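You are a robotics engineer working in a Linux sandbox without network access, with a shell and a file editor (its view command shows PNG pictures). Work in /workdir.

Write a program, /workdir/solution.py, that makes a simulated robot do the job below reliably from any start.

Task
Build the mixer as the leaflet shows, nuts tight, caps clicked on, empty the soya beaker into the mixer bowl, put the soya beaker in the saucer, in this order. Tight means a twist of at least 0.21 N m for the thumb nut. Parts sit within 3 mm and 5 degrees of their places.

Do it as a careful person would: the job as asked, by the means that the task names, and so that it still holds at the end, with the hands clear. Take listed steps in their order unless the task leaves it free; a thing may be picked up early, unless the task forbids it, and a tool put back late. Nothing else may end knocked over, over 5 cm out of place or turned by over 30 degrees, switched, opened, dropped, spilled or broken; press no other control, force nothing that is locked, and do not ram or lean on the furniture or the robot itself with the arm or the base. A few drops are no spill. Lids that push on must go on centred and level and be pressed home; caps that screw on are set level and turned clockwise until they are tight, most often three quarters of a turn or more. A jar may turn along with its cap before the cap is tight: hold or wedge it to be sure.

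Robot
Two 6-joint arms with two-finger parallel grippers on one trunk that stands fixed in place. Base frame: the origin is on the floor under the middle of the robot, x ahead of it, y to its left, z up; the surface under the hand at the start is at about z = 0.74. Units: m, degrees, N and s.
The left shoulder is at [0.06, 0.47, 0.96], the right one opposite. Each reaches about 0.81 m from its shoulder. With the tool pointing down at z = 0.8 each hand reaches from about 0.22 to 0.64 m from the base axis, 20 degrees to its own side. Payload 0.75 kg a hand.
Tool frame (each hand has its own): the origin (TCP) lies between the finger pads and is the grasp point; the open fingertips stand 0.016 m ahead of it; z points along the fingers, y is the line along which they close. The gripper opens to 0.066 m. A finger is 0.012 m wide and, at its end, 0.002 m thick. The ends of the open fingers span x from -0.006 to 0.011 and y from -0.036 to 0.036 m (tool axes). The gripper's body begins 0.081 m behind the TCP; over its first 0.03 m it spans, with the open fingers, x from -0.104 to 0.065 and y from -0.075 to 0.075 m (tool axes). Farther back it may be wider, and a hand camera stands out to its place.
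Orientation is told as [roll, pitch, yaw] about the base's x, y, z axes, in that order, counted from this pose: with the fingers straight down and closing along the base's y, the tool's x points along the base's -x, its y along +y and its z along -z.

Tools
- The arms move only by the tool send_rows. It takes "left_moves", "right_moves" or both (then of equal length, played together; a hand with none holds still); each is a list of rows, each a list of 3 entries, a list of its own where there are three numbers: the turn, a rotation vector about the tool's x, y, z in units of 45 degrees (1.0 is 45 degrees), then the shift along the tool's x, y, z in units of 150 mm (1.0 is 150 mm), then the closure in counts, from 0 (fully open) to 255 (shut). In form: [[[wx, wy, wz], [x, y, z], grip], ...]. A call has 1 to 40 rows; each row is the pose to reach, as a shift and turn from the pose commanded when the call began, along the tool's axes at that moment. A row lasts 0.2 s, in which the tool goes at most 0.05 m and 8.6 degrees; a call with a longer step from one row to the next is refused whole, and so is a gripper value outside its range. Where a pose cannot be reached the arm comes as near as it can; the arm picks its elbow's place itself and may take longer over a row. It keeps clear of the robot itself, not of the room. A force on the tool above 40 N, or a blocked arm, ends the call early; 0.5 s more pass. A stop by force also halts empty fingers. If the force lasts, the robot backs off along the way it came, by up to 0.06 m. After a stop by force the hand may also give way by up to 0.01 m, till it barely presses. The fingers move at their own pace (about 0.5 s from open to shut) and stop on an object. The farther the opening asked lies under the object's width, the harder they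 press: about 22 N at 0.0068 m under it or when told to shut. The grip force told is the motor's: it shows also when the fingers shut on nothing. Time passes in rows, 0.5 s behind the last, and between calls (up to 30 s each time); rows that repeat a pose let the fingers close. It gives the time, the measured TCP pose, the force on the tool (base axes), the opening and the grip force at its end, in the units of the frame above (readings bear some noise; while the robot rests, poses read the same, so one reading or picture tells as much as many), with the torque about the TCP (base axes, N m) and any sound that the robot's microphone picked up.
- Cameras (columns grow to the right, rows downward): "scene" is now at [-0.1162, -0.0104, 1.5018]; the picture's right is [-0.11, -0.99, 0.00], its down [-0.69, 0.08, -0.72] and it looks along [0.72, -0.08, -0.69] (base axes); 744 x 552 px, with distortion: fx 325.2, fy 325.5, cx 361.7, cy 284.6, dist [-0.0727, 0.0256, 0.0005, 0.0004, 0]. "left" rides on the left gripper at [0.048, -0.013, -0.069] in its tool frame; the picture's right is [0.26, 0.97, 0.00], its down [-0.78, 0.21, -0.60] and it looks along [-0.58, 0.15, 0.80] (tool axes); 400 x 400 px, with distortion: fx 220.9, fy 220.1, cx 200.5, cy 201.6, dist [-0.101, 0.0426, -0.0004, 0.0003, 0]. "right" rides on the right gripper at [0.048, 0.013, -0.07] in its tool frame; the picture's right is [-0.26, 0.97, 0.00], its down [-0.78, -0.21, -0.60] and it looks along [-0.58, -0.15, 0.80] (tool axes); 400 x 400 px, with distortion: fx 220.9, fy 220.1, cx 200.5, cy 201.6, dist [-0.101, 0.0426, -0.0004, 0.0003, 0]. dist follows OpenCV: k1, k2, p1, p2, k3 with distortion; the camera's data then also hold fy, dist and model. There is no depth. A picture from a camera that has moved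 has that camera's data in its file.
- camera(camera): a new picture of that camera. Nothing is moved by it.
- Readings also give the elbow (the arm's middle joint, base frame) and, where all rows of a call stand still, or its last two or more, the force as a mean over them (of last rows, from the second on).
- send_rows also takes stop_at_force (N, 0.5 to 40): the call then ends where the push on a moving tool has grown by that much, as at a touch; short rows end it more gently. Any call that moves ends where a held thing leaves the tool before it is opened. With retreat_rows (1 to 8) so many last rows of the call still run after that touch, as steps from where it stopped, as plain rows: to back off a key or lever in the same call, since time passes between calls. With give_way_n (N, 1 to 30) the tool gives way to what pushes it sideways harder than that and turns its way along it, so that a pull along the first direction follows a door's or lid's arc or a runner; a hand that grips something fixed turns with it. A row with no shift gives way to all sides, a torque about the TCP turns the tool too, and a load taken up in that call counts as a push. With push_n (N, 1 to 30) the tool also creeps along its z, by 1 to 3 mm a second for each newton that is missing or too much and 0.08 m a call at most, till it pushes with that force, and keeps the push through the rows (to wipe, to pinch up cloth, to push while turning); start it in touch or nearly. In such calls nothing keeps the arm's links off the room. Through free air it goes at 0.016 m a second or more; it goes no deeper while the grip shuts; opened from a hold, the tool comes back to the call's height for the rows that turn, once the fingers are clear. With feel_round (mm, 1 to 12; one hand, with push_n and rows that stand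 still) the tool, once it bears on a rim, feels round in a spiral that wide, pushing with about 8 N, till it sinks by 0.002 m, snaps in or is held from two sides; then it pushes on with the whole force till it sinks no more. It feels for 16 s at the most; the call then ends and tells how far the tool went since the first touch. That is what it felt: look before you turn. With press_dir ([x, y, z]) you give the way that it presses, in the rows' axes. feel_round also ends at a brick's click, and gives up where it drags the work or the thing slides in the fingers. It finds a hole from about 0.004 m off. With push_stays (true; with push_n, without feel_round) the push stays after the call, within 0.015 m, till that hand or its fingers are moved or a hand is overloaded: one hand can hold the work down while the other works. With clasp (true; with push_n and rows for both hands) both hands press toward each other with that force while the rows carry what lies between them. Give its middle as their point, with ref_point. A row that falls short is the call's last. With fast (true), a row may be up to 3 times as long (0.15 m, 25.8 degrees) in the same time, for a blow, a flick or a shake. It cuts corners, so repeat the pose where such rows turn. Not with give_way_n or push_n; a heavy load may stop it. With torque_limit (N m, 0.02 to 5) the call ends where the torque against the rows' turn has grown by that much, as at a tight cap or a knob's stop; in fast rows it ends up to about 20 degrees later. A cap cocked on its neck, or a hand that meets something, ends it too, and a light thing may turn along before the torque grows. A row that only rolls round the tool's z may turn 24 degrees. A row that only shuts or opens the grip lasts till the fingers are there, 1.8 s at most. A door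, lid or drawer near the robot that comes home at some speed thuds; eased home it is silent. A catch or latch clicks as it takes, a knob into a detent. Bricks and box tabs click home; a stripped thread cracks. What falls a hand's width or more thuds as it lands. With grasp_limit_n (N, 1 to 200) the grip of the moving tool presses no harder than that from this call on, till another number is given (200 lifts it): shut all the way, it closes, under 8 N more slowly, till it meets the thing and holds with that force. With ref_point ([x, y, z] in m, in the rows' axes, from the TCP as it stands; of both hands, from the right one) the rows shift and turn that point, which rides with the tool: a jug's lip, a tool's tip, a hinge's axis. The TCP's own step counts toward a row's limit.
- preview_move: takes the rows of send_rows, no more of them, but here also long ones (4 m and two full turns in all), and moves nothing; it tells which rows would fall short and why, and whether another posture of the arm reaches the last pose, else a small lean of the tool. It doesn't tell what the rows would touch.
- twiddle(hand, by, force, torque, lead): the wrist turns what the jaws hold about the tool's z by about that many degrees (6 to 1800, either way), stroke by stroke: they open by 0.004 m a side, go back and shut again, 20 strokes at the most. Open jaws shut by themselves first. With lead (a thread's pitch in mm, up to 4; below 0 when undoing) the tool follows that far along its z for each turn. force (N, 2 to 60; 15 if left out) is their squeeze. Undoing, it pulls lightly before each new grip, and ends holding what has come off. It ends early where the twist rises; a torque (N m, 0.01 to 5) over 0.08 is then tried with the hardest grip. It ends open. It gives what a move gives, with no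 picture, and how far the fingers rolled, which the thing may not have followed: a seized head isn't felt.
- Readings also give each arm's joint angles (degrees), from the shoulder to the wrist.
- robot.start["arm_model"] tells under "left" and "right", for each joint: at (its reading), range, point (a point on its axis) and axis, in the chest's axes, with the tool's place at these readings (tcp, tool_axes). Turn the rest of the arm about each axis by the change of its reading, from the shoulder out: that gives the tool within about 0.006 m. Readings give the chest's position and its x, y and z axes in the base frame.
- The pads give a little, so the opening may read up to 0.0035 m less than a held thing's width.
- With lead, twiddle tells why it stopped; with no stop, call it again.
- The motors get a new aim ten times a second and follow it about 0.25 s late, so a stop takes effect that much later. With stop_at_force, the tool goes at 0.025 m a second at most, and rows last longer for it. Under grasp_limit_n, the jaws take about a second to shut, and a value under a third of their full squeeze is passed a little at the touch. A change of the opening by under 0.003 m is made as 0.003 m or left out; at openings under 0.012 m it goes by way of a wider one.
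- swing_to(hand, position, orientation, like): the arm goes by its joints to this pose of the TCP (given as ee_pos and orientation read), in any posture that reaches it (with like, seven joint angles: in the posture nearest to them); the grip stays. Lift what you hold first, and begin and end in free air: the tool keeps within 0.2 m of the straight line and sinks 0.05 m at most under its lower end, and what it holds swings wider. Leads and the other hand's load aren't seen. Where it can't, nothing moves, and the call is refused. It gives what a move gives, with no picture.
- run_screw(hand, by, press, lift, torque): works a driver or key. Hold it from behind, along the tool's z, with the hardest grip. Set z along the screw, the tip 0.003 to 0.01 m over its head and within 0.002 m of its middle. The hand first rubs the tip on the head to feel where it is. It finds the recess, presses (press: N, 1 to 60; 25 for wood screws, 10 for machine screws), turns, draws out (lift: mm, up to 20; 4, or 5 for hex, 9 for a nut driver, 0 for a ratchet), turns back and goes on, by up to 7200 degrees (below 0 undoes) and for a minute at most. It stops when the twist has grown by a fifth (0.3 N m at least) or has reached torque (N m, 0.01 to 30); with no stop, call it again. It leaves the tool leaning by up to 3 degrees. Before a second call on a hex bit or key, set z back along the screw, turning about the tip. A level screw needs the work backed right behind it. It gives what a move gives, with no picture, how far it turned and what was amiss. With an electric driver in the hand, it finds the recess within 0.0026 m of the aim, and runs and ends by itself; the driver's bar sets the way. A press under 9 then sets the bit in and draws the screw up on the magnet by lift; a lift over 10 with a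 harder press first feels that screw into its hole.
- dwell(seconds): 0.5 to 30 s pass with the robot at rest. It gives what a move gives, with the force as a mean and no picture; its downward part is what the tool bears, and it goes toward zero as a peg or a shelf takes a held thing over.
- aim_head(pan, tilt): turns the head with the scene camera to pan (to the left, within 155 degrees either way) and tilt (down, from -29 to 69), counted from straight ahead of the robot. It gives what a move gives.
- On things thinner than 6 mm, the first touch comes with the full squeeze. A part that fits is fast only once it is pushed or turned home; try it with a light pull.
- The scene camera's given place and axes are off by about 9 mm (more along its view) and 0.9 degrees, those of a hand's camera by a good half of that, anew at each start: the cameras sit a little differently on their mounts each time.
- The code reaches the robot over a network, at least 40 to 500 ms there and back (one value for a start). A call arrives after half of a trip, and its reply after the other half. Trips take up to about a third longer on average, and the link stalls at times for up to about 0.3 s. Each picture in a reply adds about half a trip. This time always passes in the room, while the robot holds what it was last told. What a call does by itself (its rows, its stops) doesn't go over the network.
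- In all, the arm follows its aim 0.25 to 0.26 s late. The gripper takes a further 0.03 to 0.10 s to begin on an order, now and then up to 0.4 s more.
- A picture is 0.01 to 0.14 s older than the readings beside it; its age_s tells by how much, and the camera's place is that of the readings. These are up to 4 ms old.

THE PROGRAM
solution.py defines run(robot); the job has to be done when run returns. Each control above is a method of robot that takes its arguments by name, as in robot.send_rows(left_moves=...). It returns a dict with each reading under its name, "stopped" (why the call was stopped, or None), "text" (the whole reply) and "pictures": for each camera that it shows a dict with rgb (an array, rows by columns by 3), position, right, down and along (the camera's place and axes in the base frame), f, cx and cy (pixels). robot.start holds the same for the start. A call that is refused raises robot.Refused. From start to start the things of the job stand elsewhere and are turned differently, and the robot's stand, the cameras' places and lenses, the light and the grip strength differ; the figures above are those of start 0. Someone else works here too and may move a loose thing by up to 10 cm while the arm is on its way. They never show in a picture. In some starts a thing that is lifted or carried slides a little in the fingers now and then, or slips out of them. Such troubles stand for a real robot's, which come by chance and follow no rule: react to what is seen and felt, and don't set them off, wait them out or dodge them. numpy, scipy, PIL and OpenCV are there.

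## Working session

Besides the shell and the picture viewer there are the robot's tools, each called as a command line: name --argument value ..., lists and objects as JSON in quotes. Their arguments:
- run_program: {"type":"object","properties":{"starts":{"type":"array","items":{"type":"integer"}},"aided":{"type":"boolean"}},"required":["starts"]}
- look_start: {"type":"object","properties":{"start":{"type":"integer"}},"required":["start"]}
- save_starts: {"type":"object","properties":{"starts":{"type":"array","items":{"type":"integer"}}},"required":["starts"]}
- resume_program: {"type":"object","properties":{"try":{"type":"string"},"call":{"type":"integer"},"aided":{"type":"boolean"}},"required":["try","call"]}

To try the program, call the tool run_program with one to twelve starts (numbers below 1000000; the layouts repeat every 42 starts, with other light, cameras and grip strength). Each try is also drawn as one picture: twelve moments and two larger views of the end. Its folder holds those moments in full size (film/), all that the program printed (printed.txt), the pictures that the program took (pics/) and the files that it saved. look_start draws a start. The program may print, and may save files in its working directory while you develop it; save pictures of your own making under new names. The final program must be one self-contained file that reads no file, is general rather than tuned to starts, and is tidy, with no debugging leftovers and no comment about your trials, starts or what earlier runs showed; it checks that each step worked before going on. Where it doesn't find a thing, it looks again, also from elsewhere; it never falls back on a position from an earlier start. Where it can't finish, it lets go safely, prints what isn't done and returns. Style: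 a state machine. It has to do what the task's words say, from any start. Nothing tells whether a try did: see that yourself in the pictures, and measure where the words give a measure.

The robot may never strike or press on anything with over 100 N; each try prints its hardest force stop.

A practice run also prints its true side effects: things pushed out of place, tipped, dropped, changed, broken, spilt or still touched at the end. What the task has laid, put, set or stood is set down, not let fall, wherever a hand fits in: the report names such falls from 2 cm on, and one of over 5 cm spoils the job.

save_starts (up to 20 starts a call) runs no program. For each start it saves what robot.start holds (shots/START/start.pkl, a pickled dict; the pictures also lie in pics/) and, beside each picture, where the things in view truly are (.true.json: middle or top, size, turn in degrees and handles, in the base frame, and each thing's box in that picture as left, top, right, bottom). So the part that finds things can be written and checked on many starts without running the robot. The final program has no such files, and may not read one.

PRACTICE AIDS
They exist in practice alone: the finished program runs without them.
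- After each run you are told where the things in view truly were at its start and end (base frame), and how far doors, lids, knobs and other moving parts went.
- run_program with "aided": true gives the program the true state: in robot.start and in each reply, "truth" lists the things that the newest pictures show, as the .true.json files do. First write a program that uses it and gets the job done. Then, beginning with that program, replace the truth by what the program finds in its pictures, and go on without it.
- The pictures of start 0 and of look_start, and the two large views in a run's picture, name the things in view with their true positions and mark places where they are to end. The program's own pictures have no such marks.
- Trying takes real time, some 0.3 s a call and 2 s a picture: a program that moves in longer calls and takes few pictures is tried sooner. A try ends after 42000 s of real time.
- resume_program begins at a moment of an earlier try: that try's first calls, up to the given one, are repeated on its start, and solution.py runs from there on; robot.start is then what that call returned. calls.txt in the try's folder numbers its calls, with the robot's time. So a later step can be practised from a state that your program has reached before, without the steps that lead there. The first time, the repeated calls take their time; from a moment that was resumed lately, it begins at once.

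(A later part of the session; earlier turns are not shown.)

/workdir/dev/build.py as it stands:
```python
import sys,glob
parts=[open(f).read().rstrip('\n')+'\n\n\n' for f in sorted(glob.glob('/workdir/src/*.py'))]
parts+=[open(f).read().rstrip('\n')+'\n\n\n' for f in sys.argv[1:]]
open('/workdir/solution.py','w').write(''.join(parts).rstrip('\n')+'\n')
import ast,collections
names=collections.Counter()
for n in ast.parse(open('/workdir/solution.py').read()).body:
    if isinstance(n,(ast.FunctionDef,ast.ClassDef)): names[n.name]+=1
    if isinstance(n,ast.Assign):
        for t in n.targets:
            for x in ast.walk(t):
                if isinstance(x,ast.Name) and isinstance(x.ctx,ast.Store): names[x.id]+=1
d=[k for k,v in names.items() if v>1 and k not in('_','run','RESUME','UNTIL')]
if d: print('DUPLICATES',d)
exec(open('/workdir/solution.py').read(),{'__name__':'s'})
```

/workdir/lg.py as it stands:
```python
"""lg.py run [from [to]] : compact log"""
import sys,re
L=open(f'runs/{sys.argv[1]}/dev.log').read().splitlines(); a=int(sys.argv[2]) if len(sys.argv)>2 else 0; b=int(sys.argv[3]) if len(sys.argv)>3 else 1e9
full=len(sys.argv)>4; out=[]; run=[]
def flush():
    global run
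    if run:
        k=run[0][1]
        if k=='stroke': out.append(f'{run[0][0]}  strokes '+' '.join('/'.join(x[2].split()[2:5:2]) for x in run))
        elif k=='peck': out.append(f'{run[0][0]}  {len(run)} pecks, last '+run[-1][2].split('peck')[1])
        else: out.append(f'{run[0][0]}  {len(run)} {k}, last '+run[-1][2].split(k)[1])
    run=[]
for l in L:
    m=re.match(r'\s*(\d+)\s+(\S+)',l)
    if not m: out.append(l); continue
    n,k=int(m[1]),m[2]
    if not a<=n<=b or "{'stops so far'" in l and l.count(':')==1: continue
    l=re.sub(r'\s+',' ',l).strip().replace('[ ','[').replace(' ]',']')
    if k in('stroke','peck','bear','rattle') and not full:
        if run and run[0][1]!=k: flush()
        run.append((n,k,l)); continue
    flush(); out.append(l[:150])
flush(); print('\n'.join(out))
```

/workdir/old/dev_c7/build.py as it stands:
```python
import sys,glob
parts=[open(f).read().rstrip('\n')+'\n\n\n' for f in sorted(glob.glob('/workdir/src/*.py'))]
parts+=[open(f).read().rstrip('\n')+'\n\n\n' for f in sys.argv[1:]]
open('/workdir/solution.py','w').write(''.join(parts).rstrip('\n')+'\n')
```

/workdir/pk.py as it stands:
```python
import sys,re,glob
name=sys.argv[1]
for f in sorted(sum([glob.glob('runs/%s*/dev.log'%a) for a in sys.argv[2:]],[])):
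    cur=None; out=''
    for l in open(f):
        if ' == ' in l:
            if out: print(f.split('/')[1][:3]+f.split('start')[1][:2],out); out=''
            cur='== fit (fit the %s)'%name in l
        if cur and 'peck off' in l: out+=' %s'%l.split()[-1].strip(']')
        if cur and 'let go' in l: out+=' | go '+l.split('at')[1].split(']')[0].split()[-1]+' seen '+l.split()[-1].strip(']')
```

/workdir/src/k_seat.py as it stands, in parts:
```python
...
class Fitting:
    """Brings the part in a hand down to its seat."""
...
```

```bash
cd /workdir && python lg.py 078_start61 320 | grep -v "None 0.00\|== recover\|== seek\|== check\|make_out\|gap \|== fit\|== surv\|look " | head -60
```

```text
648 == fetch (fit the nut) t 0
648 pick nut right cost 0.2 lean 0 w 28 [438.4 -347.8 747.3] -> [339.9 -52.4 859.4]
669  1 pecks, last  off [0. 0.] rim 18.0 yaw -0.0 at [-1.7 -0. 7.6]
670 SETBACK test: dropped fit
678 find_caught nut True 0.89 [0.3 -0.4 7.8]
681 == tighten_nut (fit the nut) t 1524
692  strokes 295/-0.04 294/-0.05 294/-0.06 294/-0.07 295/-0.05 295/-0.01 294/-0.03 129/0.25
765 final twist -0.44
769 == fetch (fit the crank) t 1738
769 pick crank right cost 0.2 lean 0 w 24 [498.6 -453.9 757.2] -> [428.3 -141.9 869.2]
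790  1 pecks, last  off [0. 0.] rim 22.0 yaw 0.0 at [0.3 -3.2 12.4]
791 SETBACK test: dropped fit
799 find_caught crank True 0.91 [1.5 -0.3 9.2]
802 SETBACK the crank is not home check_seat
805 == fetch (fit the crank) t 1813
823 let go at [-0.2 -0.1 1.8] seen True [0.4 -0.4 1.4]
827 == fetch (fit the crank cap) t 1852
831 pick crank cap right cost 2.8 lean 15 w 21 [561.6 -493.8 750.5] -> [478.5 -192.7 874.]
851  1 pecks, last  off [0. 0.] rim 22.0 yaw -0.0 at [-0.6 4.8 5.5]
852 SETBACK test: dropped fit
860 find_caught crank cap True 0.99 [-0.7 0.2 2.2]
863 == press_cap (fit the crank cap) t 1933
874 ++ {'heard': 'snap'}
878 == fetch (fit the shaft cap) t 1960
878 pick shaft cap right cost 0.3 lean 0 w 18 [443.2 -421.6 748.] -> [428.7 -141.8 880.2]
898  4 pecks, last  off [1.4 0.] rim 8.6 yaw 0.0 at [0.2 -1.5 1.2]
912 SETBACK test: dropped fit
920 find_caught shaft cap True 0.88 [0.1 -0.1 2.9]
923 == press_cap (fit the shaft cap) t 2050
938 ++ {'heard': 'snap'}
942 stand [428. -142. -45.2] t 2087 setbacks 6 mem 166
```

```bash
cd /workdir && python dev/build.py dev/aid.py && sed -i "s/if cur and 'let go' in l/if cur and 'let go at' in l/" pk.py
rm -rf runs/07[3-7]_*/pics; df -h /workdir | tail -1
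```

```text
/dev/vda        252G  3.7G   78G   5% /
```

run_program --starts '[136,42,44,69,43,49]' --aided true

```text
start 136: the program ran to its end; ended at 2210 s after 1021 calls; force stops 0; side effects: none; picture: runs/079_start136/film.png
truly, at the start (base frame, m): mixer stand middle [0.544, -0.026, 0.808], turned 82.0 degrees; mixer bowl middle [0.658, 0.286, 0.776], turned 166.0 degrees; mixer paddle middle [0.619, -0.353, 0.807], turned 11.0 degrees; mixer bridge middle [0.334, -0.013, 0.745], turned -92.0 degrees; long sleeve middle [0.4, -0.306, 0.795], turned -91.0 degrees; long sleeve middle [0.399, -0.366, 0.795], turned -91.0 degrees; shaft bush middle [0.376, -0.509, 0.754], turned 5.0 degrees; mixer crank middle [0.563, -0.221, 0.757], turned 2.0 degrees; thumb nut middle [0.504, -0.416, 0.747], turned 2.0 degrees; thumb nut middle [0.452, -0.234, 0.747], turned 140.0 degrees; shaft cap middle [0.475, -0.504, 0.748], turned 57.0 degrees; crank cap middle [0.621, -0.481, 0.751], turned -124.0 degrees; soya beaker middle [0.349, 0.178, 0.783], turned -92.0 degrees; saucer top [0.468, 0.313, 0.744], turned -73.0 degrees; saucer middle [0.468, 0.313, 0.746], turned -73.0 degrees; peg board middle [0.37, -0.381, 0.753], turned -91.0 degrees
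truly, at the end (base frame, m): mixer stand middle [0.443, -0.137, 0.808], turned 129.0 degrees; mixer bowl middle [0.444, -0.136, 0.79], turned 116.0 degrees; mixer paddle middle [0.444, -0.137, 0.825], turned 39.0 degrees; mixer bridge middle [0.444, -0.137, 0.854], turned -51.0 degrees; long sleeve middle [0.521, -0.235, 0.801], turned -108.0 degrees; long sleeve middle [0.366, -0.04, 0.801], turned -53.0 degrees; shaft bush middle [0.444, -0.137, 0.859], turned 104.0 degrees; mixer crank middle [0.422, -0.111, 0.885], turned 129.0 degrees; thumb nut middle [0.365, -0.039, 0.866], turned 35.0 degrees; thumb nut middle [0.521, -0.235, 0.866], turned 86.0 degrees; shaft cap middle [0.444, -0.137, 0.889], turned 117.0 degrees; crank cap middle [0.399, -0.083, 0.899], turned 163.0 degrees; soya beaker middle [0.467, 0.312, 0.787], turned -119.0 degrees; saucer top [0.468, 0.313, 0.744], turned -73.0 degrees; peg board middle [0.369, -0.382, 0.753], turned -91.0 degrees; saucer middle [0.468, 0.313, 0.746], turned -73.0 degrees
The job is done.

start 42: the program ran to its end; ended at 2501 s after 1220 calls; force stops 0; side effects: none; picture: runs/079_start42/film.png
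truly, at the start (base frame, m): mixer stand middle [0.556, -0.017, 0.808], turned -105.0 degrees; mixer bowl middle [0.595, 0.292, 0.776], turned -59.0 degrees; mixer paddle middle [0.564, -0.292, 0.807], turned -89.0 degrees; mixer bridge middle [0.347, -0.082, 0.745], turned -88.0 degrees; long sleeve middle [0.41, -0.275, 0.795], turned -74.0 degrees; long sleeve middle [0.426, -0.333, 0.795], turned -74.0 degrees; shaft bush middle [0.424, -0.541, 0.75], turned 39.0 degrees; mixer crank middle [0.577, -0.418, 0.757], turned -145.0 degrees; thumb nut middle [0.673, -0.232, 0.747], turned -70.0 degrees; thumb nut middle [0.662, -0.371, 0.747], turned 37.0 degrees; shaft cap middle [0.419, -0.085, 0.748], turned 121.0 degrees; crank cap middle [0.36, -0.355, 0.759], turned 31.0 degrees; soya beaker middle [0.392, 0.174, 0.783], turned 32.0 degrees; saucer top [0.392, 0.325, 0.744], turned -112.0 degrees; peg board middle [0.404, -0.355, 0.753], turned -74.0 degrees; saucer middle [0.392, 0.325, 0.746], turned -112.0 degrees
truly, at the end (base frame, m): mixer stand middle [0.451, -0.103, 0.808], turned -43.0 degrees; mixer bowl middle [0.452, -0.102, 0.79], turned -151.0 degrees; mixer paddle middle [0.452, -0.103, 0.825], turned -45.0 degrees; mixer bridge middle [0.451, -0.104, 0.854], turned -43.0 degrees; long sleeve middle [0.542, -0.189, 0.801], turned -68.0 degrees; long sleeve middle [0.36, -0.018, 0.801], turned -44.0 degrees; shaft bush middle [0.452, -0.103, 0.859], turned 101.0 degrees; mixer crank middle [0.476, -0.128, 0.885], turned -46.0 degrees; thumb nut middle [0.542, -0.188, 0.868], turned 113.0 degrees; thumb nut middle [0.36, -0.017, 0.866], turned 47.0 degrees; shaft cap middle [0.453, -0.103, 0.89], turned 118.0 degrees; crank cap middle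 [0.501, -0.154, 0.898], turned 113.0 degrees; soya beaker middle [0.395, 0.324, 0.787], turned 57.0 degrees; saucer top [0.392, 0.325, 0.744], turned -112.0 degrees; peg board middle [0.4, -0.357, 0.753], turned -73.0 degrees; saucer middle [0.392, 0.325, 0.746], turned -112.0 degrees
The job is done.

start 44: the program ran to its end; ended at 2333 s after 1081 calls; force stops 0; side effects: none; picture: runs/079_start44/film.png
truly, at the start (base frame, m): mixer stand middle [0.568, -0.073, 0.808], turned -103.0 degrees; mixer bowl middle [0.581, 0.228, 0.776], turned 96.0 degrees; mixer paddle middle [0.56, -0.376, 0.807], turned 179.0 degrees; mixer bridge middle [0.298, -0.133, 0.745], turned -89.0 degrees; long sleeve middle [0.352, -0.325, 0.795], turned -86.0 degrees; long sleeve middle [0.356, -0.385, 0.795], turned -86.0 degrees; shaft bush middle [0.445, -0.411, 0.75], turned 59.0 degrees; mixer crank middle [0.529, -0.55, 0.757], turned -89.0 degrees; thumb nut middle [0.282, -0.492, 0.755], turned 129.0 degrees; thumb nut middle [0.424, -0.149, 0.747], turned -173.0 degrees; shaft cap middle [0.428, -0.52, 0.748], turned 29.0 degrees; crank cap middle [0.378, -0.218, 0.751], turned -62.0 degrees; soya beaker middle [0.388, 0.019, 0.783], turned 17.0 degrees; saucer top [0.356, 0.249, 0.744], turned -95.0 degrees; saucer middle [0.356, 0.249, 0.746], turned -95.0 degrees; peg board middle [0.329, -0.402, 0.753], turned -86.0 degrees
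truly, at the end (base frame, m): mixer stand middle [0.413, -0.148, 0.808], turned -48.0 degrees; mixer bowl middle [0.412, -0.15, 0.79], turned 1.0 degrees; mixer paddle middle [0.413, -0.149, 0.825], turned -141.0 degrees; mixer bridge middle [0.413, -0.149, 0.854], turned -47.0 degrees; long sleeve middle [0.497, -0.241, 0.801], turned -86.0 degrees; long sleeve middle [0.328, -0.056, 0.801], turned -53.0 degrees; shaft bush middle [0.413, -0.149, 0.859], turned 93.0 degrees; mixer crank middle [0.434, -0.176, 0.885], turned -51.0 degrees; thumb nut middle [0.329, -0.056, 0.866], turned 103.0 degrees; thumb nut middle [0.497, -0.241, 0.866], turned 156.0 degrees; shaft cap middle [0.413, -0.149, 0.889], turned 85.0 degrees; crank cap middle [0.456, -0.204, 0.898], turned 137.0 degrees; soya beaker middle [0.354, 0.248, 0.787], turned 28.0 degrees; saucer top [0.356, 0.249, 0.744], turned -95.0 degrees; peg board middle [0.327, -0.404, 0.753], turned -86.0 degrees; saucer middle [0.356, 0.249, 0.746], turned -95.0 degrees
The job is done.

start 69: the program ran to its end; ended at 2500 s after 1062 calls; force stops 0; side effects: none; picture: runs/079_start69/film.png
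truly, at the start (base frame, m): mixer stand middle [0.535, 0.03, 0.808], turned 93.0 degrees; mixer bowl middle [0.575, 0.334, 0.776], turned 147.0 degrees; mixer paddle middle [0.519, -0.301, 0.807], turned -73.0 degrees; mixer bridge middle [0.299, -0.016, 0.745], turned -95.0 degrees; long sleeve middle [0.378, -0.31, 0.795], turned -96.0 degrees; long sleeve middle [0.372, -0.369, 0.795], turned -96.0 degrees; shaft bush middle [0.624, -0.319, 0.75], turned 172.0 degrees; mixer crank middle [0.566, -0.461, 0.757], turned 9.0 degrees; thumb nut middle [0.412, -0.218, 0.747], turned 13.0 degrees; thumb nut middle [0.397, -0.017, 0.747], turned -143.0 degrees; shaft cap middle [0.46, -0.182, 0.748], turned -162.0 degrees; crank cap middle [0.447, -0.447, 0.751], turned -106.0 degrees; soya beaker middle [0.331, 0.233, 0.783], turned -63.0 degrees; saucer top [0.326, 0.342, 0.744], turned -91.0 degrees; saucer middle [0.326, 0.342, 0.746], turned -91.0 degrees
truly, at the end (base frame, m): mixer stand middle [0.396, -0.132, 0.808], turned 129.0 degrees; mixer bowl middle [0.395, -0.131, 0.79], turned 19.0 degrees; mixer paddle middle [0.394, -0.133, 0.825], turned -50.0 degrees; mixer bridge middle [0.395, -0.133, 0.854], turned -51.0 degrees; long sleeve middle [0.473, -0.23, 0.801], turned -89.0 degrees; long sleeve middle [0.317, -0.035, 0.801], turned -58.0 degrees; shaft bush middle [0.394, -0.133, 0.859], turned -133.0 degrees; mixer crank middle [0.372, -0.107, 0.885], turned 130.0 degrees; thumb nut middle [0.318, -0.035, 0.866], turned 17.0 degrees; thumb nut middle [0.474, -0.23, 0.866], turned 130.0 degrees; shaft cap middle [0.393, -0.133, 0.89], turned -179.0 degrees; crank cap middle [0.348, -0.079, 0.898], turned -22.0 degrees; soya beaker middle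 [0.324, 0.341, 0.787], turned -60.0 degrees; saucer top [0.326, 0.342, 0.744], turned -91.0 degrees; peg board middle [0.34, -0.382, 0.753], turned -96.0 degrees; saucer middle [0.326, 0.342, 0.746], turned -91.0 degrees
The job is done.

start 43: the program ran to its end; ended at 2812 s after 1337 calls; force stops 0; side effects: none; picture: runs/079_start43/film.png
truly, at the start (base frame, m): mixer stand middle [0.44, -0.045, 0.808], turned -90.0 degrees; mixer bowl middle [0.573, 0.257, 0.776], turned 89.0 degrees; mixer paddle middle [0.53, -0.303, 0.807], turned 82.0 degrees; mixer bridge middle [0.264, -0.048, 0.745], turned -90.0 degrees; long sleeve middle [0.319, -0.241, 0.795], turned -94.0 degrees; long sleeve middle [0.314, -0.301, 0.795], turned -94.0 degrees; shaft bush middle [0.443, -0.451, 0.75], turned 144.0 degrees; mixer crank middle [0.286, -0.558, 0.757], turned 137.0 degrees; thumb nut middle [0.316, -0.392, 0.755], turned -27.0 degrees; thumb nut middle [0.531, -0.506, 0.747], turned 65.0 degrees; shaft cap middle [0.329, -0.099, 0.748], turned 1.0 degrees; crank cap middle [0.416, -0.391, 0.751], turned 17.0 degrees; soya beaker middle [0.316, 0.16, 0.783], turned 166.0 degrees; saucer top [0.297, 0.333, 0.744], turned 33.0 degrees; peg board middle [0.285, -0.314, 0.753], turned -94.0 degrees; saucer middle [0.297, 0.333, 0.746], turned 33.0 degrees
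truly, at the end (base frame, m): mixer stand middle [0.404, -0.11, 0.808], turned -34.0 degrees; mixer bowl middle [0.404, -0.109, 0.79], turned 74.0 degrees; mixer paddle middle [0.404, -0.11, 0.825], turned 148.0 degrees; mixer bridge middle [0.404, -0.11, 0.854], turned 146.0 degrees; long sleeve middle [0.507, -0.18, 0.801], turned -101.0 degrees; long sleeve middle [0.3, -0.04, 0.801], turned -70.0 degrees; shaft bush middle [0.404, -0.11, 0.859], turned -170.0 degrees; mixer crank middle [0.375, -0.092, 0.885], turned 148.0 degrees; thumb nut middle [0.3, -0.04, 0.866], turned -12.0 degrees; thumb nut middle [0.507, -0.18, 0.866], turned -38.0 degrees; shaft cap middle [0.404, -0.11, 0.889], turned -4.0 degrees; crank cap middle [0.345, -0.073, 0.899], turned -46.0 degrees; soya beaker middle [0.295, 0.336, 0.787], turned -162.0 degrees; saucer top [0.297, 0.333, 0.744], turned 33.0 degrees; saucer middle [0.297, 0.333, 0.746], turned 33.0 degrees; peg board middle [0.284, -0.317, 0.753], turned -94.0 degrees
The job is done.

start 49: the program ran to its end; ended at 2434 s after 1056 calls; force stops 0; side effects: none; picture: runs/079_start49/film.png
truly, at the start (base frame, m): mixer stand middle [0.466, -0.061, 0.808], turned -105.0 degrees; mixer bowl middle [0.518, 0.274, 0.776], turned 114.0 degrees; mixer paddle middle [0.557, -0.354, 0.807], turned -164.0 degrees; mixer bridge middle [0.25, -0.07, 0.745], turned -96.0 degrees; long sleeve middle [0.338, -0.285, 0.795], turned -90.0 degrees; long sleeve middle [0.338, -0.345, 0.795], turned -90.0 degrees; shaft bush middle [0.433, -0.272, 0.75], turned -142.0 degrees; mixer crank middle [0.461, -0.524, 0.757], turned 121.0 degrees; thumb nut middle [0.315, -0.159, 0.747], turned -47.0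 degrees; thumb nut middle [0.302, -0.499, 0.747], turned 52.0 degrees; shaft cap middle [0.366, -0.534, 0.748], turned -38.0 degrees; crank cap middle [0.427, -0.396, 0.751], turned 150.0 degrees; soya beaker middle [0.3, 0.169, 0.783], turned 101.0 degrees; saucer top [0.322, 0.311, 0.744], turned -89.0 degrees; saucer middle [0.322, 0.311, 0.746], turned -89.0 degrees; peg board middle [0.31, -0.36, 0.753], turned -90.0 degrees
truly, at the end (base frame, m): mixer stand middle [0.393, -0.082, 0.808], turned -46.0 degrees; mixer bowl middle [0.394, -0.081, 0.79], turned 85.0 degrees; mixer paddle middle [0.394, -0.082, 0.825], turned -131.0 degrees; mixer bridge middle [0.393, -0.082, 0.854], turned 134.0 degrees; long sleeve middle [0.479, -0.172, 0.801], turned -111.0 degrees; long sleeve middle [0.307, 0.008, 0.801], turned -42.0 degrees; mixer crank middle [0.368, -0.061, 0.885], turned 140.0 degrees; thumb nut middle [0.479, -0.172, 0.866], turned -98.0 degrees; thumb nut middle [0.306, 0.008, 0.866], turned 127.0 degrees; shaft cap middle [0.394, -0.083, 0.889], turned 61.0 degrees; crank cap middle [0.34, -0.038, 0.898], turned -42.0 degrees; soya beaker middle [0.324, 0.31, 0.787], turned 102.0 degrees; saucer top [0.322, 0.311, 0.744], turned -89.0 degrees; peg board middle [0.309, -0.361, 0.753], turned -89.0 degrees; saucer middle [0.322, 0.311, 0.746], turned -89.0 degrees
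The job is done.
```

```bash
cd /workdir && grep "SETBACK\|setbacks\|!!\|Error" runs/079_start*/dev.log | sed 's/runs.079_start//; s/.dev.log//; s/  */ /g' | cut -c1-170
```

```text
136: 863 SETBACK the shaft cap is not where it was seen fetch/examine
136: 1021 stand [ 445.9 -139.2 128.4] t 2210 setbacks 1 mem 310
42: 276 !! row 4 (left hand): the arm was blocked; the commanded pose is now the measured 
42: 1220 stand [ 452.6 -109.6 136.3] t 2501 setbacks 0 mem 311
43: 361 SETBACK the sleeve is not where it was seen fetch/pick_up/take_hold/reach_for/confirm
43: 370 !! row 8 (right hand): the arm was blocked (upper arm on something outside); the c
43: 370 SETBACK the right arm was stopped: stopped in row 8 (right hand): the arm was blocked (upper arm on something outside); the commanded pose is now the measured one
43: 373 !! row 5 (right hand): the arm was blocked (upper arm on something outside); the c
43: 709 SETBACK the nut is not where it was seen fetch/pick_up/take_hold/reach_for/confirm
43: 872 SETBACK the nut does not find its way in fit
43: 894 SETBACK the right arm was stopped: right hand out of reach, approached as far as the arm can fit/approach/travel/check
43: 1337 stand [ 399.5 -102.1 147.1] t 2812 setbacks 5 mem 325
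44: 172 !! row 4 (left hand): the held thing left the tool; the commanded pose is now the 
44: 193 !! row 4 (left hand): the held thing left the tool; the commanded pose is now the 
44: 224 !! row 3 (left hand): the arm was blocked; the commanded pose is now the measured 
44: 992 !! row 7 (left hand): the held thing left the tool; the commanded pose is now the 
44: 992 SETBACK the beaker slipped out of the fingers empty_beaker/pick_up/check
44: 1081 stand [ 412.5 -147.3 132.6] t 2333 setbacks 1 mem 319
49: 1056 stand [391.9 -81.2 134. ] t 2434 setbacks 0 mem 322
69: 175 SETBACK the crank cap is not where it was seen walk_stand/cramped/examine
69: 1062 stand [ 392.2 -119.4 130.1] t 2500 setbacks 1 mem 306
```

```bash
cd /workdir && ls && wc -l src/* && df -h . | tail -1
```

```text
dev
dry.sh
dryall.sh
dv.py
lg.py
m.py
mont.py
old
pics
pk.py
plot.py
reach.py
runs
shots
sm.py
solution.py
src
start0
stats.py
t1.py
t10.py
t11.py
t12.py
t13.py
t14.py
t15.py
t16.py
t17.py
t18.py
t19.py
t2.py
t20.py
t21.py
t22.py
t23.py
t24.py
t25.py
t26.py
t27.py
t28.py
t29.py
t3.py
t30.py
t31.py
t32.py
t33.py
t34.py
t35.py
t36.py
t37.py
t38.py
t39.py
t4.py
t40.py
t41.py
t42.py
t43.py
t44.py
t45.py
t46.py
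t47.py
t48.py
t49.py
t5.py
t50.py
t51.py
t52.py
t53.py
t54.py
t55.py
t56.py
t57.py
t6.py
t7.py
t8.py
t9.py
tab.py
tr.py
v
   117 src/a_geom.py
   176 src/b_shape.py
   237 src/c_picture.py
   191 src/d_parts.py
    86 src/e_estimator.py
   297 src/f_arm.py
   207 src/g_sight.py
   105 src/h_world.py
   220 src/h_x_find.py
   264 src/i_hand.py
   300 src/j_carry.py
   310 src/k_seat.py
   184 src/l_walk.py
    94 src/m_pour.py
   478 src/z_job.py
  3266 total
/dev/vda        252G  4.2G   77G   6% /
```

```bash
cd /workdir && cat src/k_seat.py
```

```text
# ---------------------------------------------------------------------------
# Fitting a held part onto a pin or into a hole, tightening nuts, pressing caps home
# ---------------------------------------------------------------------------

# Where a part belongs: its pose on a parent, the height over that pose at which it first has to
# find its way in, the height from which it comes down, and how high it may stay when let go.
Seat = namedtuple("Seat", "parent local entry rise proud")

SEARCH = [np.zeros(3)] * 2 + [rot_z(a * DEG)[:, 0] * r * MM for r, turns in
                              ((1.4, (0, 180, 60, 240, 120, 300)), (0, (0,)), (2.5, range(30, 1100, 135)),
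                               (3.4, range(0, 1080, 108)))
                              for a in turns]
BRIDGE_TURNS = np.radians([0, 0.55, -0.55, 1.1, -1.1])
CRANK_DROOP = pose(rot_y(7.5 * DEG), UP * 1.6 * MM)  # its end sinks to the bridge till the shaft cap is on
PITCH = 1.25 * MM
LEAST_TWIST = 0.21 + 0.08  # what makes a nut tight, and what the wrist's friction adds to the reading


class Fitting:
    """Brings the part in a hand down to its seat."""

    def __init__(self, hand, seat, plan):
        self.hand, self.seat, self.thing = hand, seat, hand.held
        turn = heading((inv(seat.parent.pose) @ plan.target)[:, 0])
        self.local = seat.local @ pose(rot_z(turn - wrap(turn, 90 * DEG)))
        self.tool_axes = (plan.target @ plan.grasp.held)[:3, :3]
        self.offset, self.swing, self.rattles = np.zeros(3), 0.0, 0

    @property
    def foot(self):
        return self.thing.local[:3, 3]

    @property
    def place(self):
        """Where the part is, counted from its seat."""
        return (inv(self.seat.parent.pose @ self.local) @ self.thing.pose)[:3, 3]

    @property
    def height(self):
        return self.place[2]

    @property
    def engaged(self):
        """Whether the part is already on its pin or in its hole."""
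        if self.thing.name == "bridge":
            return norm(self.place[:2]) < 10 * MM and abs(self.height) < 0.3 * self.seat.entry
        return norm(self.place[:2]) < 4 * MM and self.height < self.seat.entry - 3 * MM

    def height_at(self, q):
        """The part's height at other readings of the arm."""
        return self.height + (apply(self.hand.tool_at(q), self.foot) - apply(self.hand.pose, self.foot))[2]

    def goal(self, height):
        """The tool's pose that holds the part in line with its seat, at a height over it."""
        seated = self.seat.parent.pose @ self.local
        R = rot_z(self.swing) @ seated[:3, :3] if self.thing.kind.period else self.tool_axes @ self.thing.local[:3, :3]
        return pose(rot_between(R[:, 2], seated[:3, 2]) @ R, apply(seated, UP * height) + self.offset) @ inv(self.thing.local)

    def look(self):
        return self.hand.look(self.seat.parent, self.thing, others=6 if self.thing.name == "bridge" else 4)

    def lift_off(self):
        """Takes a part that is caught beside its seat straight up, levelling it on the way."""
        T = self.thing.pose
        level = pose(rot_between(T[:3, 2], UP) @ T[:3, :3], T[:3, 3] - UP * self.height)
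        for height in (self.height + 8 * MM, self.seat.rise + 0.01):
            self.hand.move(raised(level, height) @ inv(self.thing.local), 0.008, contact=True)
            self.hand.check()
        self.look()

    def approach(self):
        """Comes in by way of places from which the camera sees past the part to its seat."""
        hand, seat = self.hand, self.seat
        if norm(self.place[:2]) < 0.025 and self.height < seat.rise:
            self.lift_off()
        above = self.goal(seat.rise + 0.02)
        ways = [seat.parent.pose[:3, 1] * side for side in (1.2, -1.2)] if self.thing.name == "bridge" else [
            unit(above[:3, 0] * [-1, -1, 0])]
        for way in ways:
            aside = nudged(above, np.r_[way * 0.025, 0, 0, 0])
            if hand.solve(aside) is not None and hand.clearance(hand.world.obstacles(), aside) > 8 * MM and hand.route(aside):
                hand.travel(aside)
                self.look()
        hand.travel(self.goal(seat.rise + 0.02))
        self.look()
        hand.move(self.goal(seat.rise + 0.006))
        hand.check()
        self.look()
        if seat.rise > seat.entry + MM:
            hand.settle(self.goal(seat.rise + HOVER), self.foot, across=1.2 * MM, tries=3)
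            hand.move(self.goal(seat.entry + HOVER), 0.008, contact=True)
            hand.check()
            self.look()

    def find_way_in(self):
        """Pecks on and then around where the entry is seen, until the part sinks in. The shaft cap's way in
        is too short to tell by eye, so it first feels for the pin's top."""
        feeler = [self.tool_axes[:, 1] * [1, 1, 0] * 4.5 * MM] * (self.thing.name == "shaft cap")
        search, middle, touches, swings = iter(feeler + SEARCH), np.zeros(3), [], iter(BRIDGE_TURNS)
        for count in range(len(SEARCH)):
            self.offset = middle + next(search)
            rim = np.median([self.height_at(q) for q in touches] or [self.seat.entry])
            self.peck(rim)
            self.pecked(rim)
            if self.height > max(rim - (4.2 if touches else 7.5) * MM, 1.8 * MM):
                touches += [self.hand.q] * (self.thing.name != "bowl")  # the bowl gives too much in the fingers
                self.hand.dip(self.foot, -HOVER)
                if count % 2 == 0:
                    self.look()
                continue
            self.offset = middle + 0.8 * (self.offset - middle)
            if self.thing.name != "bridge" or self.on_both_posts():
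                return True
            search, middle = iter(SEARCH), self.back_out(next(swings, 0))
        return False

    def peck(self, rim):
        """Hovers over the rim and dips. Where the part gives way, the hand follows up."""
        hand, turn = self.hand, 0.2 * DEG if self.thing.name == "bridge" else DEG
        hand.settle(self.goal(max(rim, self.seat.entry)), self.foot, across=0.7 * MM, turn=turn, tries=4, hover=HOVER)
        hand.dip(self.foot, self.height - rim + 7 * MM)
        hand.check()
        if max(rim - 8 * MM, 1.8 * MM) < self.height < rim - 1.2 * MM:
            hand.dip(self.foot, min(self.height - rim + 16 * MM, 10 * MM))
            hand.check()

    def on_both_posts(self):
        """Whether the bridge goes on down. With one end up on its post, it stops half way."""
        self.sink()
        if self.height < 0.43 * self.seat.entry:
            self.work_down()
        return self.engaged

    def back_out(self, swing):
        """Lifts the bridge off the one post that it has found. Returns the offset at which it finds that post
        again when it is swung by an angle."""
        self.thing.loosen(variances(0, [0, 3, 1]))
        self.look()
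        seated = self.seat.parent.pose @ self.local
        end = min(np.outer([1, -1], [POST_X * MM, 0, 0]), key=lambda end: apply(self.thing.pose, end)[2])
        found = apply(self.thing.pose, end) - seated[:3, 3]
        self.hand.move(self.goal(self.seat.entry + HOVER + 2 * MM), 0.004, contact=True)
        self.hand.check()
        self.thing.loosen(variances(0, [0, 1.5, 1]))
        self.look()
        self.swing = swing
        return (found - rot_z(swing) @ seated[:3, :3] @ end) * [1, 1, 0]

    def pecked(self, entry):
        pass

    def sink(self):
        """Goes on down till the part is home or something stops it."""
        hand, proud = self.hand, self.seat.proud
        while self.height > proud + 6 * MM:
            aim = max(self.height - 20 * MM, proud)
            hand.move(self.goal(aim), 0.008, contact=True)
            hand.check()
            if self.height > aim + 4 * MM:
                break
        for push in (5 * MM, 10 * MM):
            hand.dip(self.foot, np.clip(self.height - proud + 2 * MM, 0, 5 * MM) + push)
            hand.check()
            if self.height < proud:
                break
        hand.relax()

    def rattle(self, reach, turn, bearing=6 * MM):
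        """Bears lightly on the part and sways it to and fro through the middle of its play."""
        hand, path = self.hand, []
        goal = self.goal(self.height - bearing)
        foot = apply(goal, self.foot)
        for k in range(25):
            sway = rot_z(k * 10 * DEG + self.rattles)[:, 0] * reach * np.sin(k * np.pi / 3)
            R = rot_z(turn * np.sin(k * np.pi / 4))
            path.append(hand.readings_for(pose(R, foot - R @ foot + sway) @ goal))
        self.rattles += 1
        hand.follow(path, contact=True)
        hand.check()

    def straighten(self):
        """Looks how the part has given way in the fingers, eases off and sets it in line again."""
        self.thing.loosen(9 * self.thing.slack())
        self.look()
        self.hand.move(self.goal(self.height + 2 * MM), 0.004, contact=True)
        self.hand.check()

    def work_down(self):
        """Works the part down past every ledge on its way. True if it gets home."""
        for count in range(6):
            self.sink()
            if self.height < self.seat.proud + 0.5 * MM:
                return True
            if count % 2:
                self.straighten()
            self.rattle(6 * MM, 2.5 * DEG * bool(self.thing.kind.period))
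        return False

    def turn_along(self, stand):
        """Turns the part, and the shaft with it, till it lies along the stand."""
        self.look()
        turn = wrap(heading(stand.pose[:, 0]) - heading(self.thing.pose[:, 0]), np.pi)
        if abs(turn) > 1.5 * DEG:
            self.seat.parent.local = self.seat.parent.local @ pose(rot_z(turn))
            self.seat.parent.loosen(variances(0, [0, 0, 3]))
            self.hand.move(self.hand.pose @ self.thing.local @ pose(rot_z(turn)) @ inv(self.thing.local), contact=True)

    def let_go(self):
        """Leaves the part on its parent, draws back and looks at it."""
        hand, thing, seat = self.hand, self.thing, self.seat
        height = max(self.height, 0)
        hand.let_go()
        R = self.local[:3, :3] if thing.kind.period else np.eye(3)
        local, doubt = pose(R, seat.local[:3, 3] + UP * height / 2), 0.4
        if thing.name == "crank":
            local, doubt = local @ CRANK_DROOP, 2
        thing.reset(seat.parent, local, variances([0.6, 0.6, 1 + height / MM], [doubt, doubt, 2]))
        hand.withdraw()
        return hand.look(seat.parent, thing)


def tighten(hand, nut, seat):
    """Runs a nut down its thread stroke by stroke and then pulls it tight. True if it bears the twist."""
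    stand, axis_point = seat.parent, np.array([0, 0, 12 * MM])
    height = np.clip((nut.local - seat.local)[2, 3], 0, 7 * MM)

    def over_nut(above, roll):
        T = raised(pose(TOOL_DOWN, apply(stand.pose, seat.local[:3, 3])), height + 19 * MM + above)
        for _ in range(2):
            T = T @ pose(rot_z(roll - hand.readings_for(T)[5]))
        return T

    def roll(by, step, **options):
        start, count = hand.command.copy(), int(abs(by) / step) + 1
        sinking = np.eye(6)[1] * -PITCH / (2 * np.pi) / hand.levers(axis_point)[2, 1] * bool(options)
        return hand.send([start + (np.eye(6)[5] + sinking) * by * (k + 1) / count for k in range(count)], **options)

    hand.set_grip(0.042)
    hand.travel(over_nut(0.03, -150 * DEG))
    twist, wanted = 0.0, 0.38
    for stroke in range(14):
        hand.look(stand, nut, others=1)
        if stroke == 0:
            hand.settle(over_nut(0.03, -150 * DEG), axis_point, across=1.5 * MM, along=5 * MM, tries=2)
            hand.move(over_nut(0, -150 * DEG), 0.01)
        hand.settle(over_nut(0, -150 * DEG), axis_point, across=1.2 * MM, along=1.2 * MM, tries=3)
        hand.check()
        hand.set_grip(0, 2)
        if not 0.022 < hand.gap < 0.03:
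            hand.set_grip(0.042, 2)
            raise Setback("the fingers did not close on the nut")
        if height > 6 * MM:
            hand.dip(axis_point, 4 * MM)
        start = hand.q[5]
        roll(295 * DEG, 12 * DEG, torque_limit=0.15)
        height = max(0.0, height - (hand.q[5] - start) / (2 * np.pi) * PITCH)
        if hand.stopped:
            wanted, end = max(wanted - 0.025, LEAST_TWIST), min(hand.q[5] + 45 * DEG, hand.HIGHEST[5])
            while hand.command[5] < end and twist < 0.38:
                hand.ramp(hand.command + np.eye(6)[5] * 2.2 * DEG, 1, 1)
                twist = max(twist, -hand.twist)
                if hand.stopped:
                    break
        hand.relax()
        hand.set_grip(0.042, 2)
        nut.local = raised(nut.local, height - (nut.local - seat.local)[2, 3])
        nut.loosen(variances([0, 0, 1.0], 0))
        if twist > wanted:
            hand.withdraw()
            hand.look(stand, nut)
            return (nut.local - seat.local)[2, 3] < 2 * MM
        roll(-150 * DEG - hand.q[5], 22 * DEG)
        hand.check()
        hand.look(nut, others=0)
        height = np.clip((nut.local - seat.local)[2, 3], 0, 7 * MM)
    hand.withdraw()
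    return False


def press(hand, cap):
    """Presses on a cap with the fingertips, harder and harder till it clicks. True if it shows afterwards."""
    obstacles, options = hand.world.obstacles(cap), []

    def on_top(R, above):
        return pose(R, apply(cap.pose, UP * cap.shape.corners[:, 2].max()) + UP * above - R @ TIP)

    for yaw, lean in itertools.product(range(0, 360, 20), (0, -8, 8, -15, 15)):
        T = on_top(rot_z(yaw * DEG) @ rot_y(lean * DEG) @ TOOL_DOWN, 0)
        if hand.clearance(obstacles, raised(T, -8 * MM), 5 * MM) > 3 * MM:
            options.append((hand.strain(T) + hand.strain(raised(T, 0.03)) + hand.view_cost(T) + (lean / 10) ** 2, T))
    R = min(options, key=first, default=(0, hand.home))[1][:3, :3]
    hand.set_grip(0.03)
    hand.travel(on_top(R, 0.028))
    hand.move(on_top(R, 0.01))
    if not hand.look(cap.parent, cap) and not hand.look(cap):
        raise Setback("the %s does not show on its pin" % cap.name)
    hand.set_grip(5 * MM, 2)
    hand.settle(on_top(R, 0), TIP, across=0.8 * MM, hover=HOVER)
    hand.dip(TIP, 2 * HOVER)
    touch = apply(hand.pose, TIP)
    for force in range(4, 35, 3):
        hand.bear(hand.q, -UP * force, TIP)
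        if hand.clicked and force > 8 or hand.stopped or norm((apply(hand.pose, TIP) - touch)[:2]) > 6 * MM:
            break
    hand.relax(4)
    hand.lift(0.02)
    hand.set_grip(0.03)
    cap.loosen(variances([0, 0, 4], 0))
    hand.look(cap.parent, cap)
    return hand.seen[cap]
```

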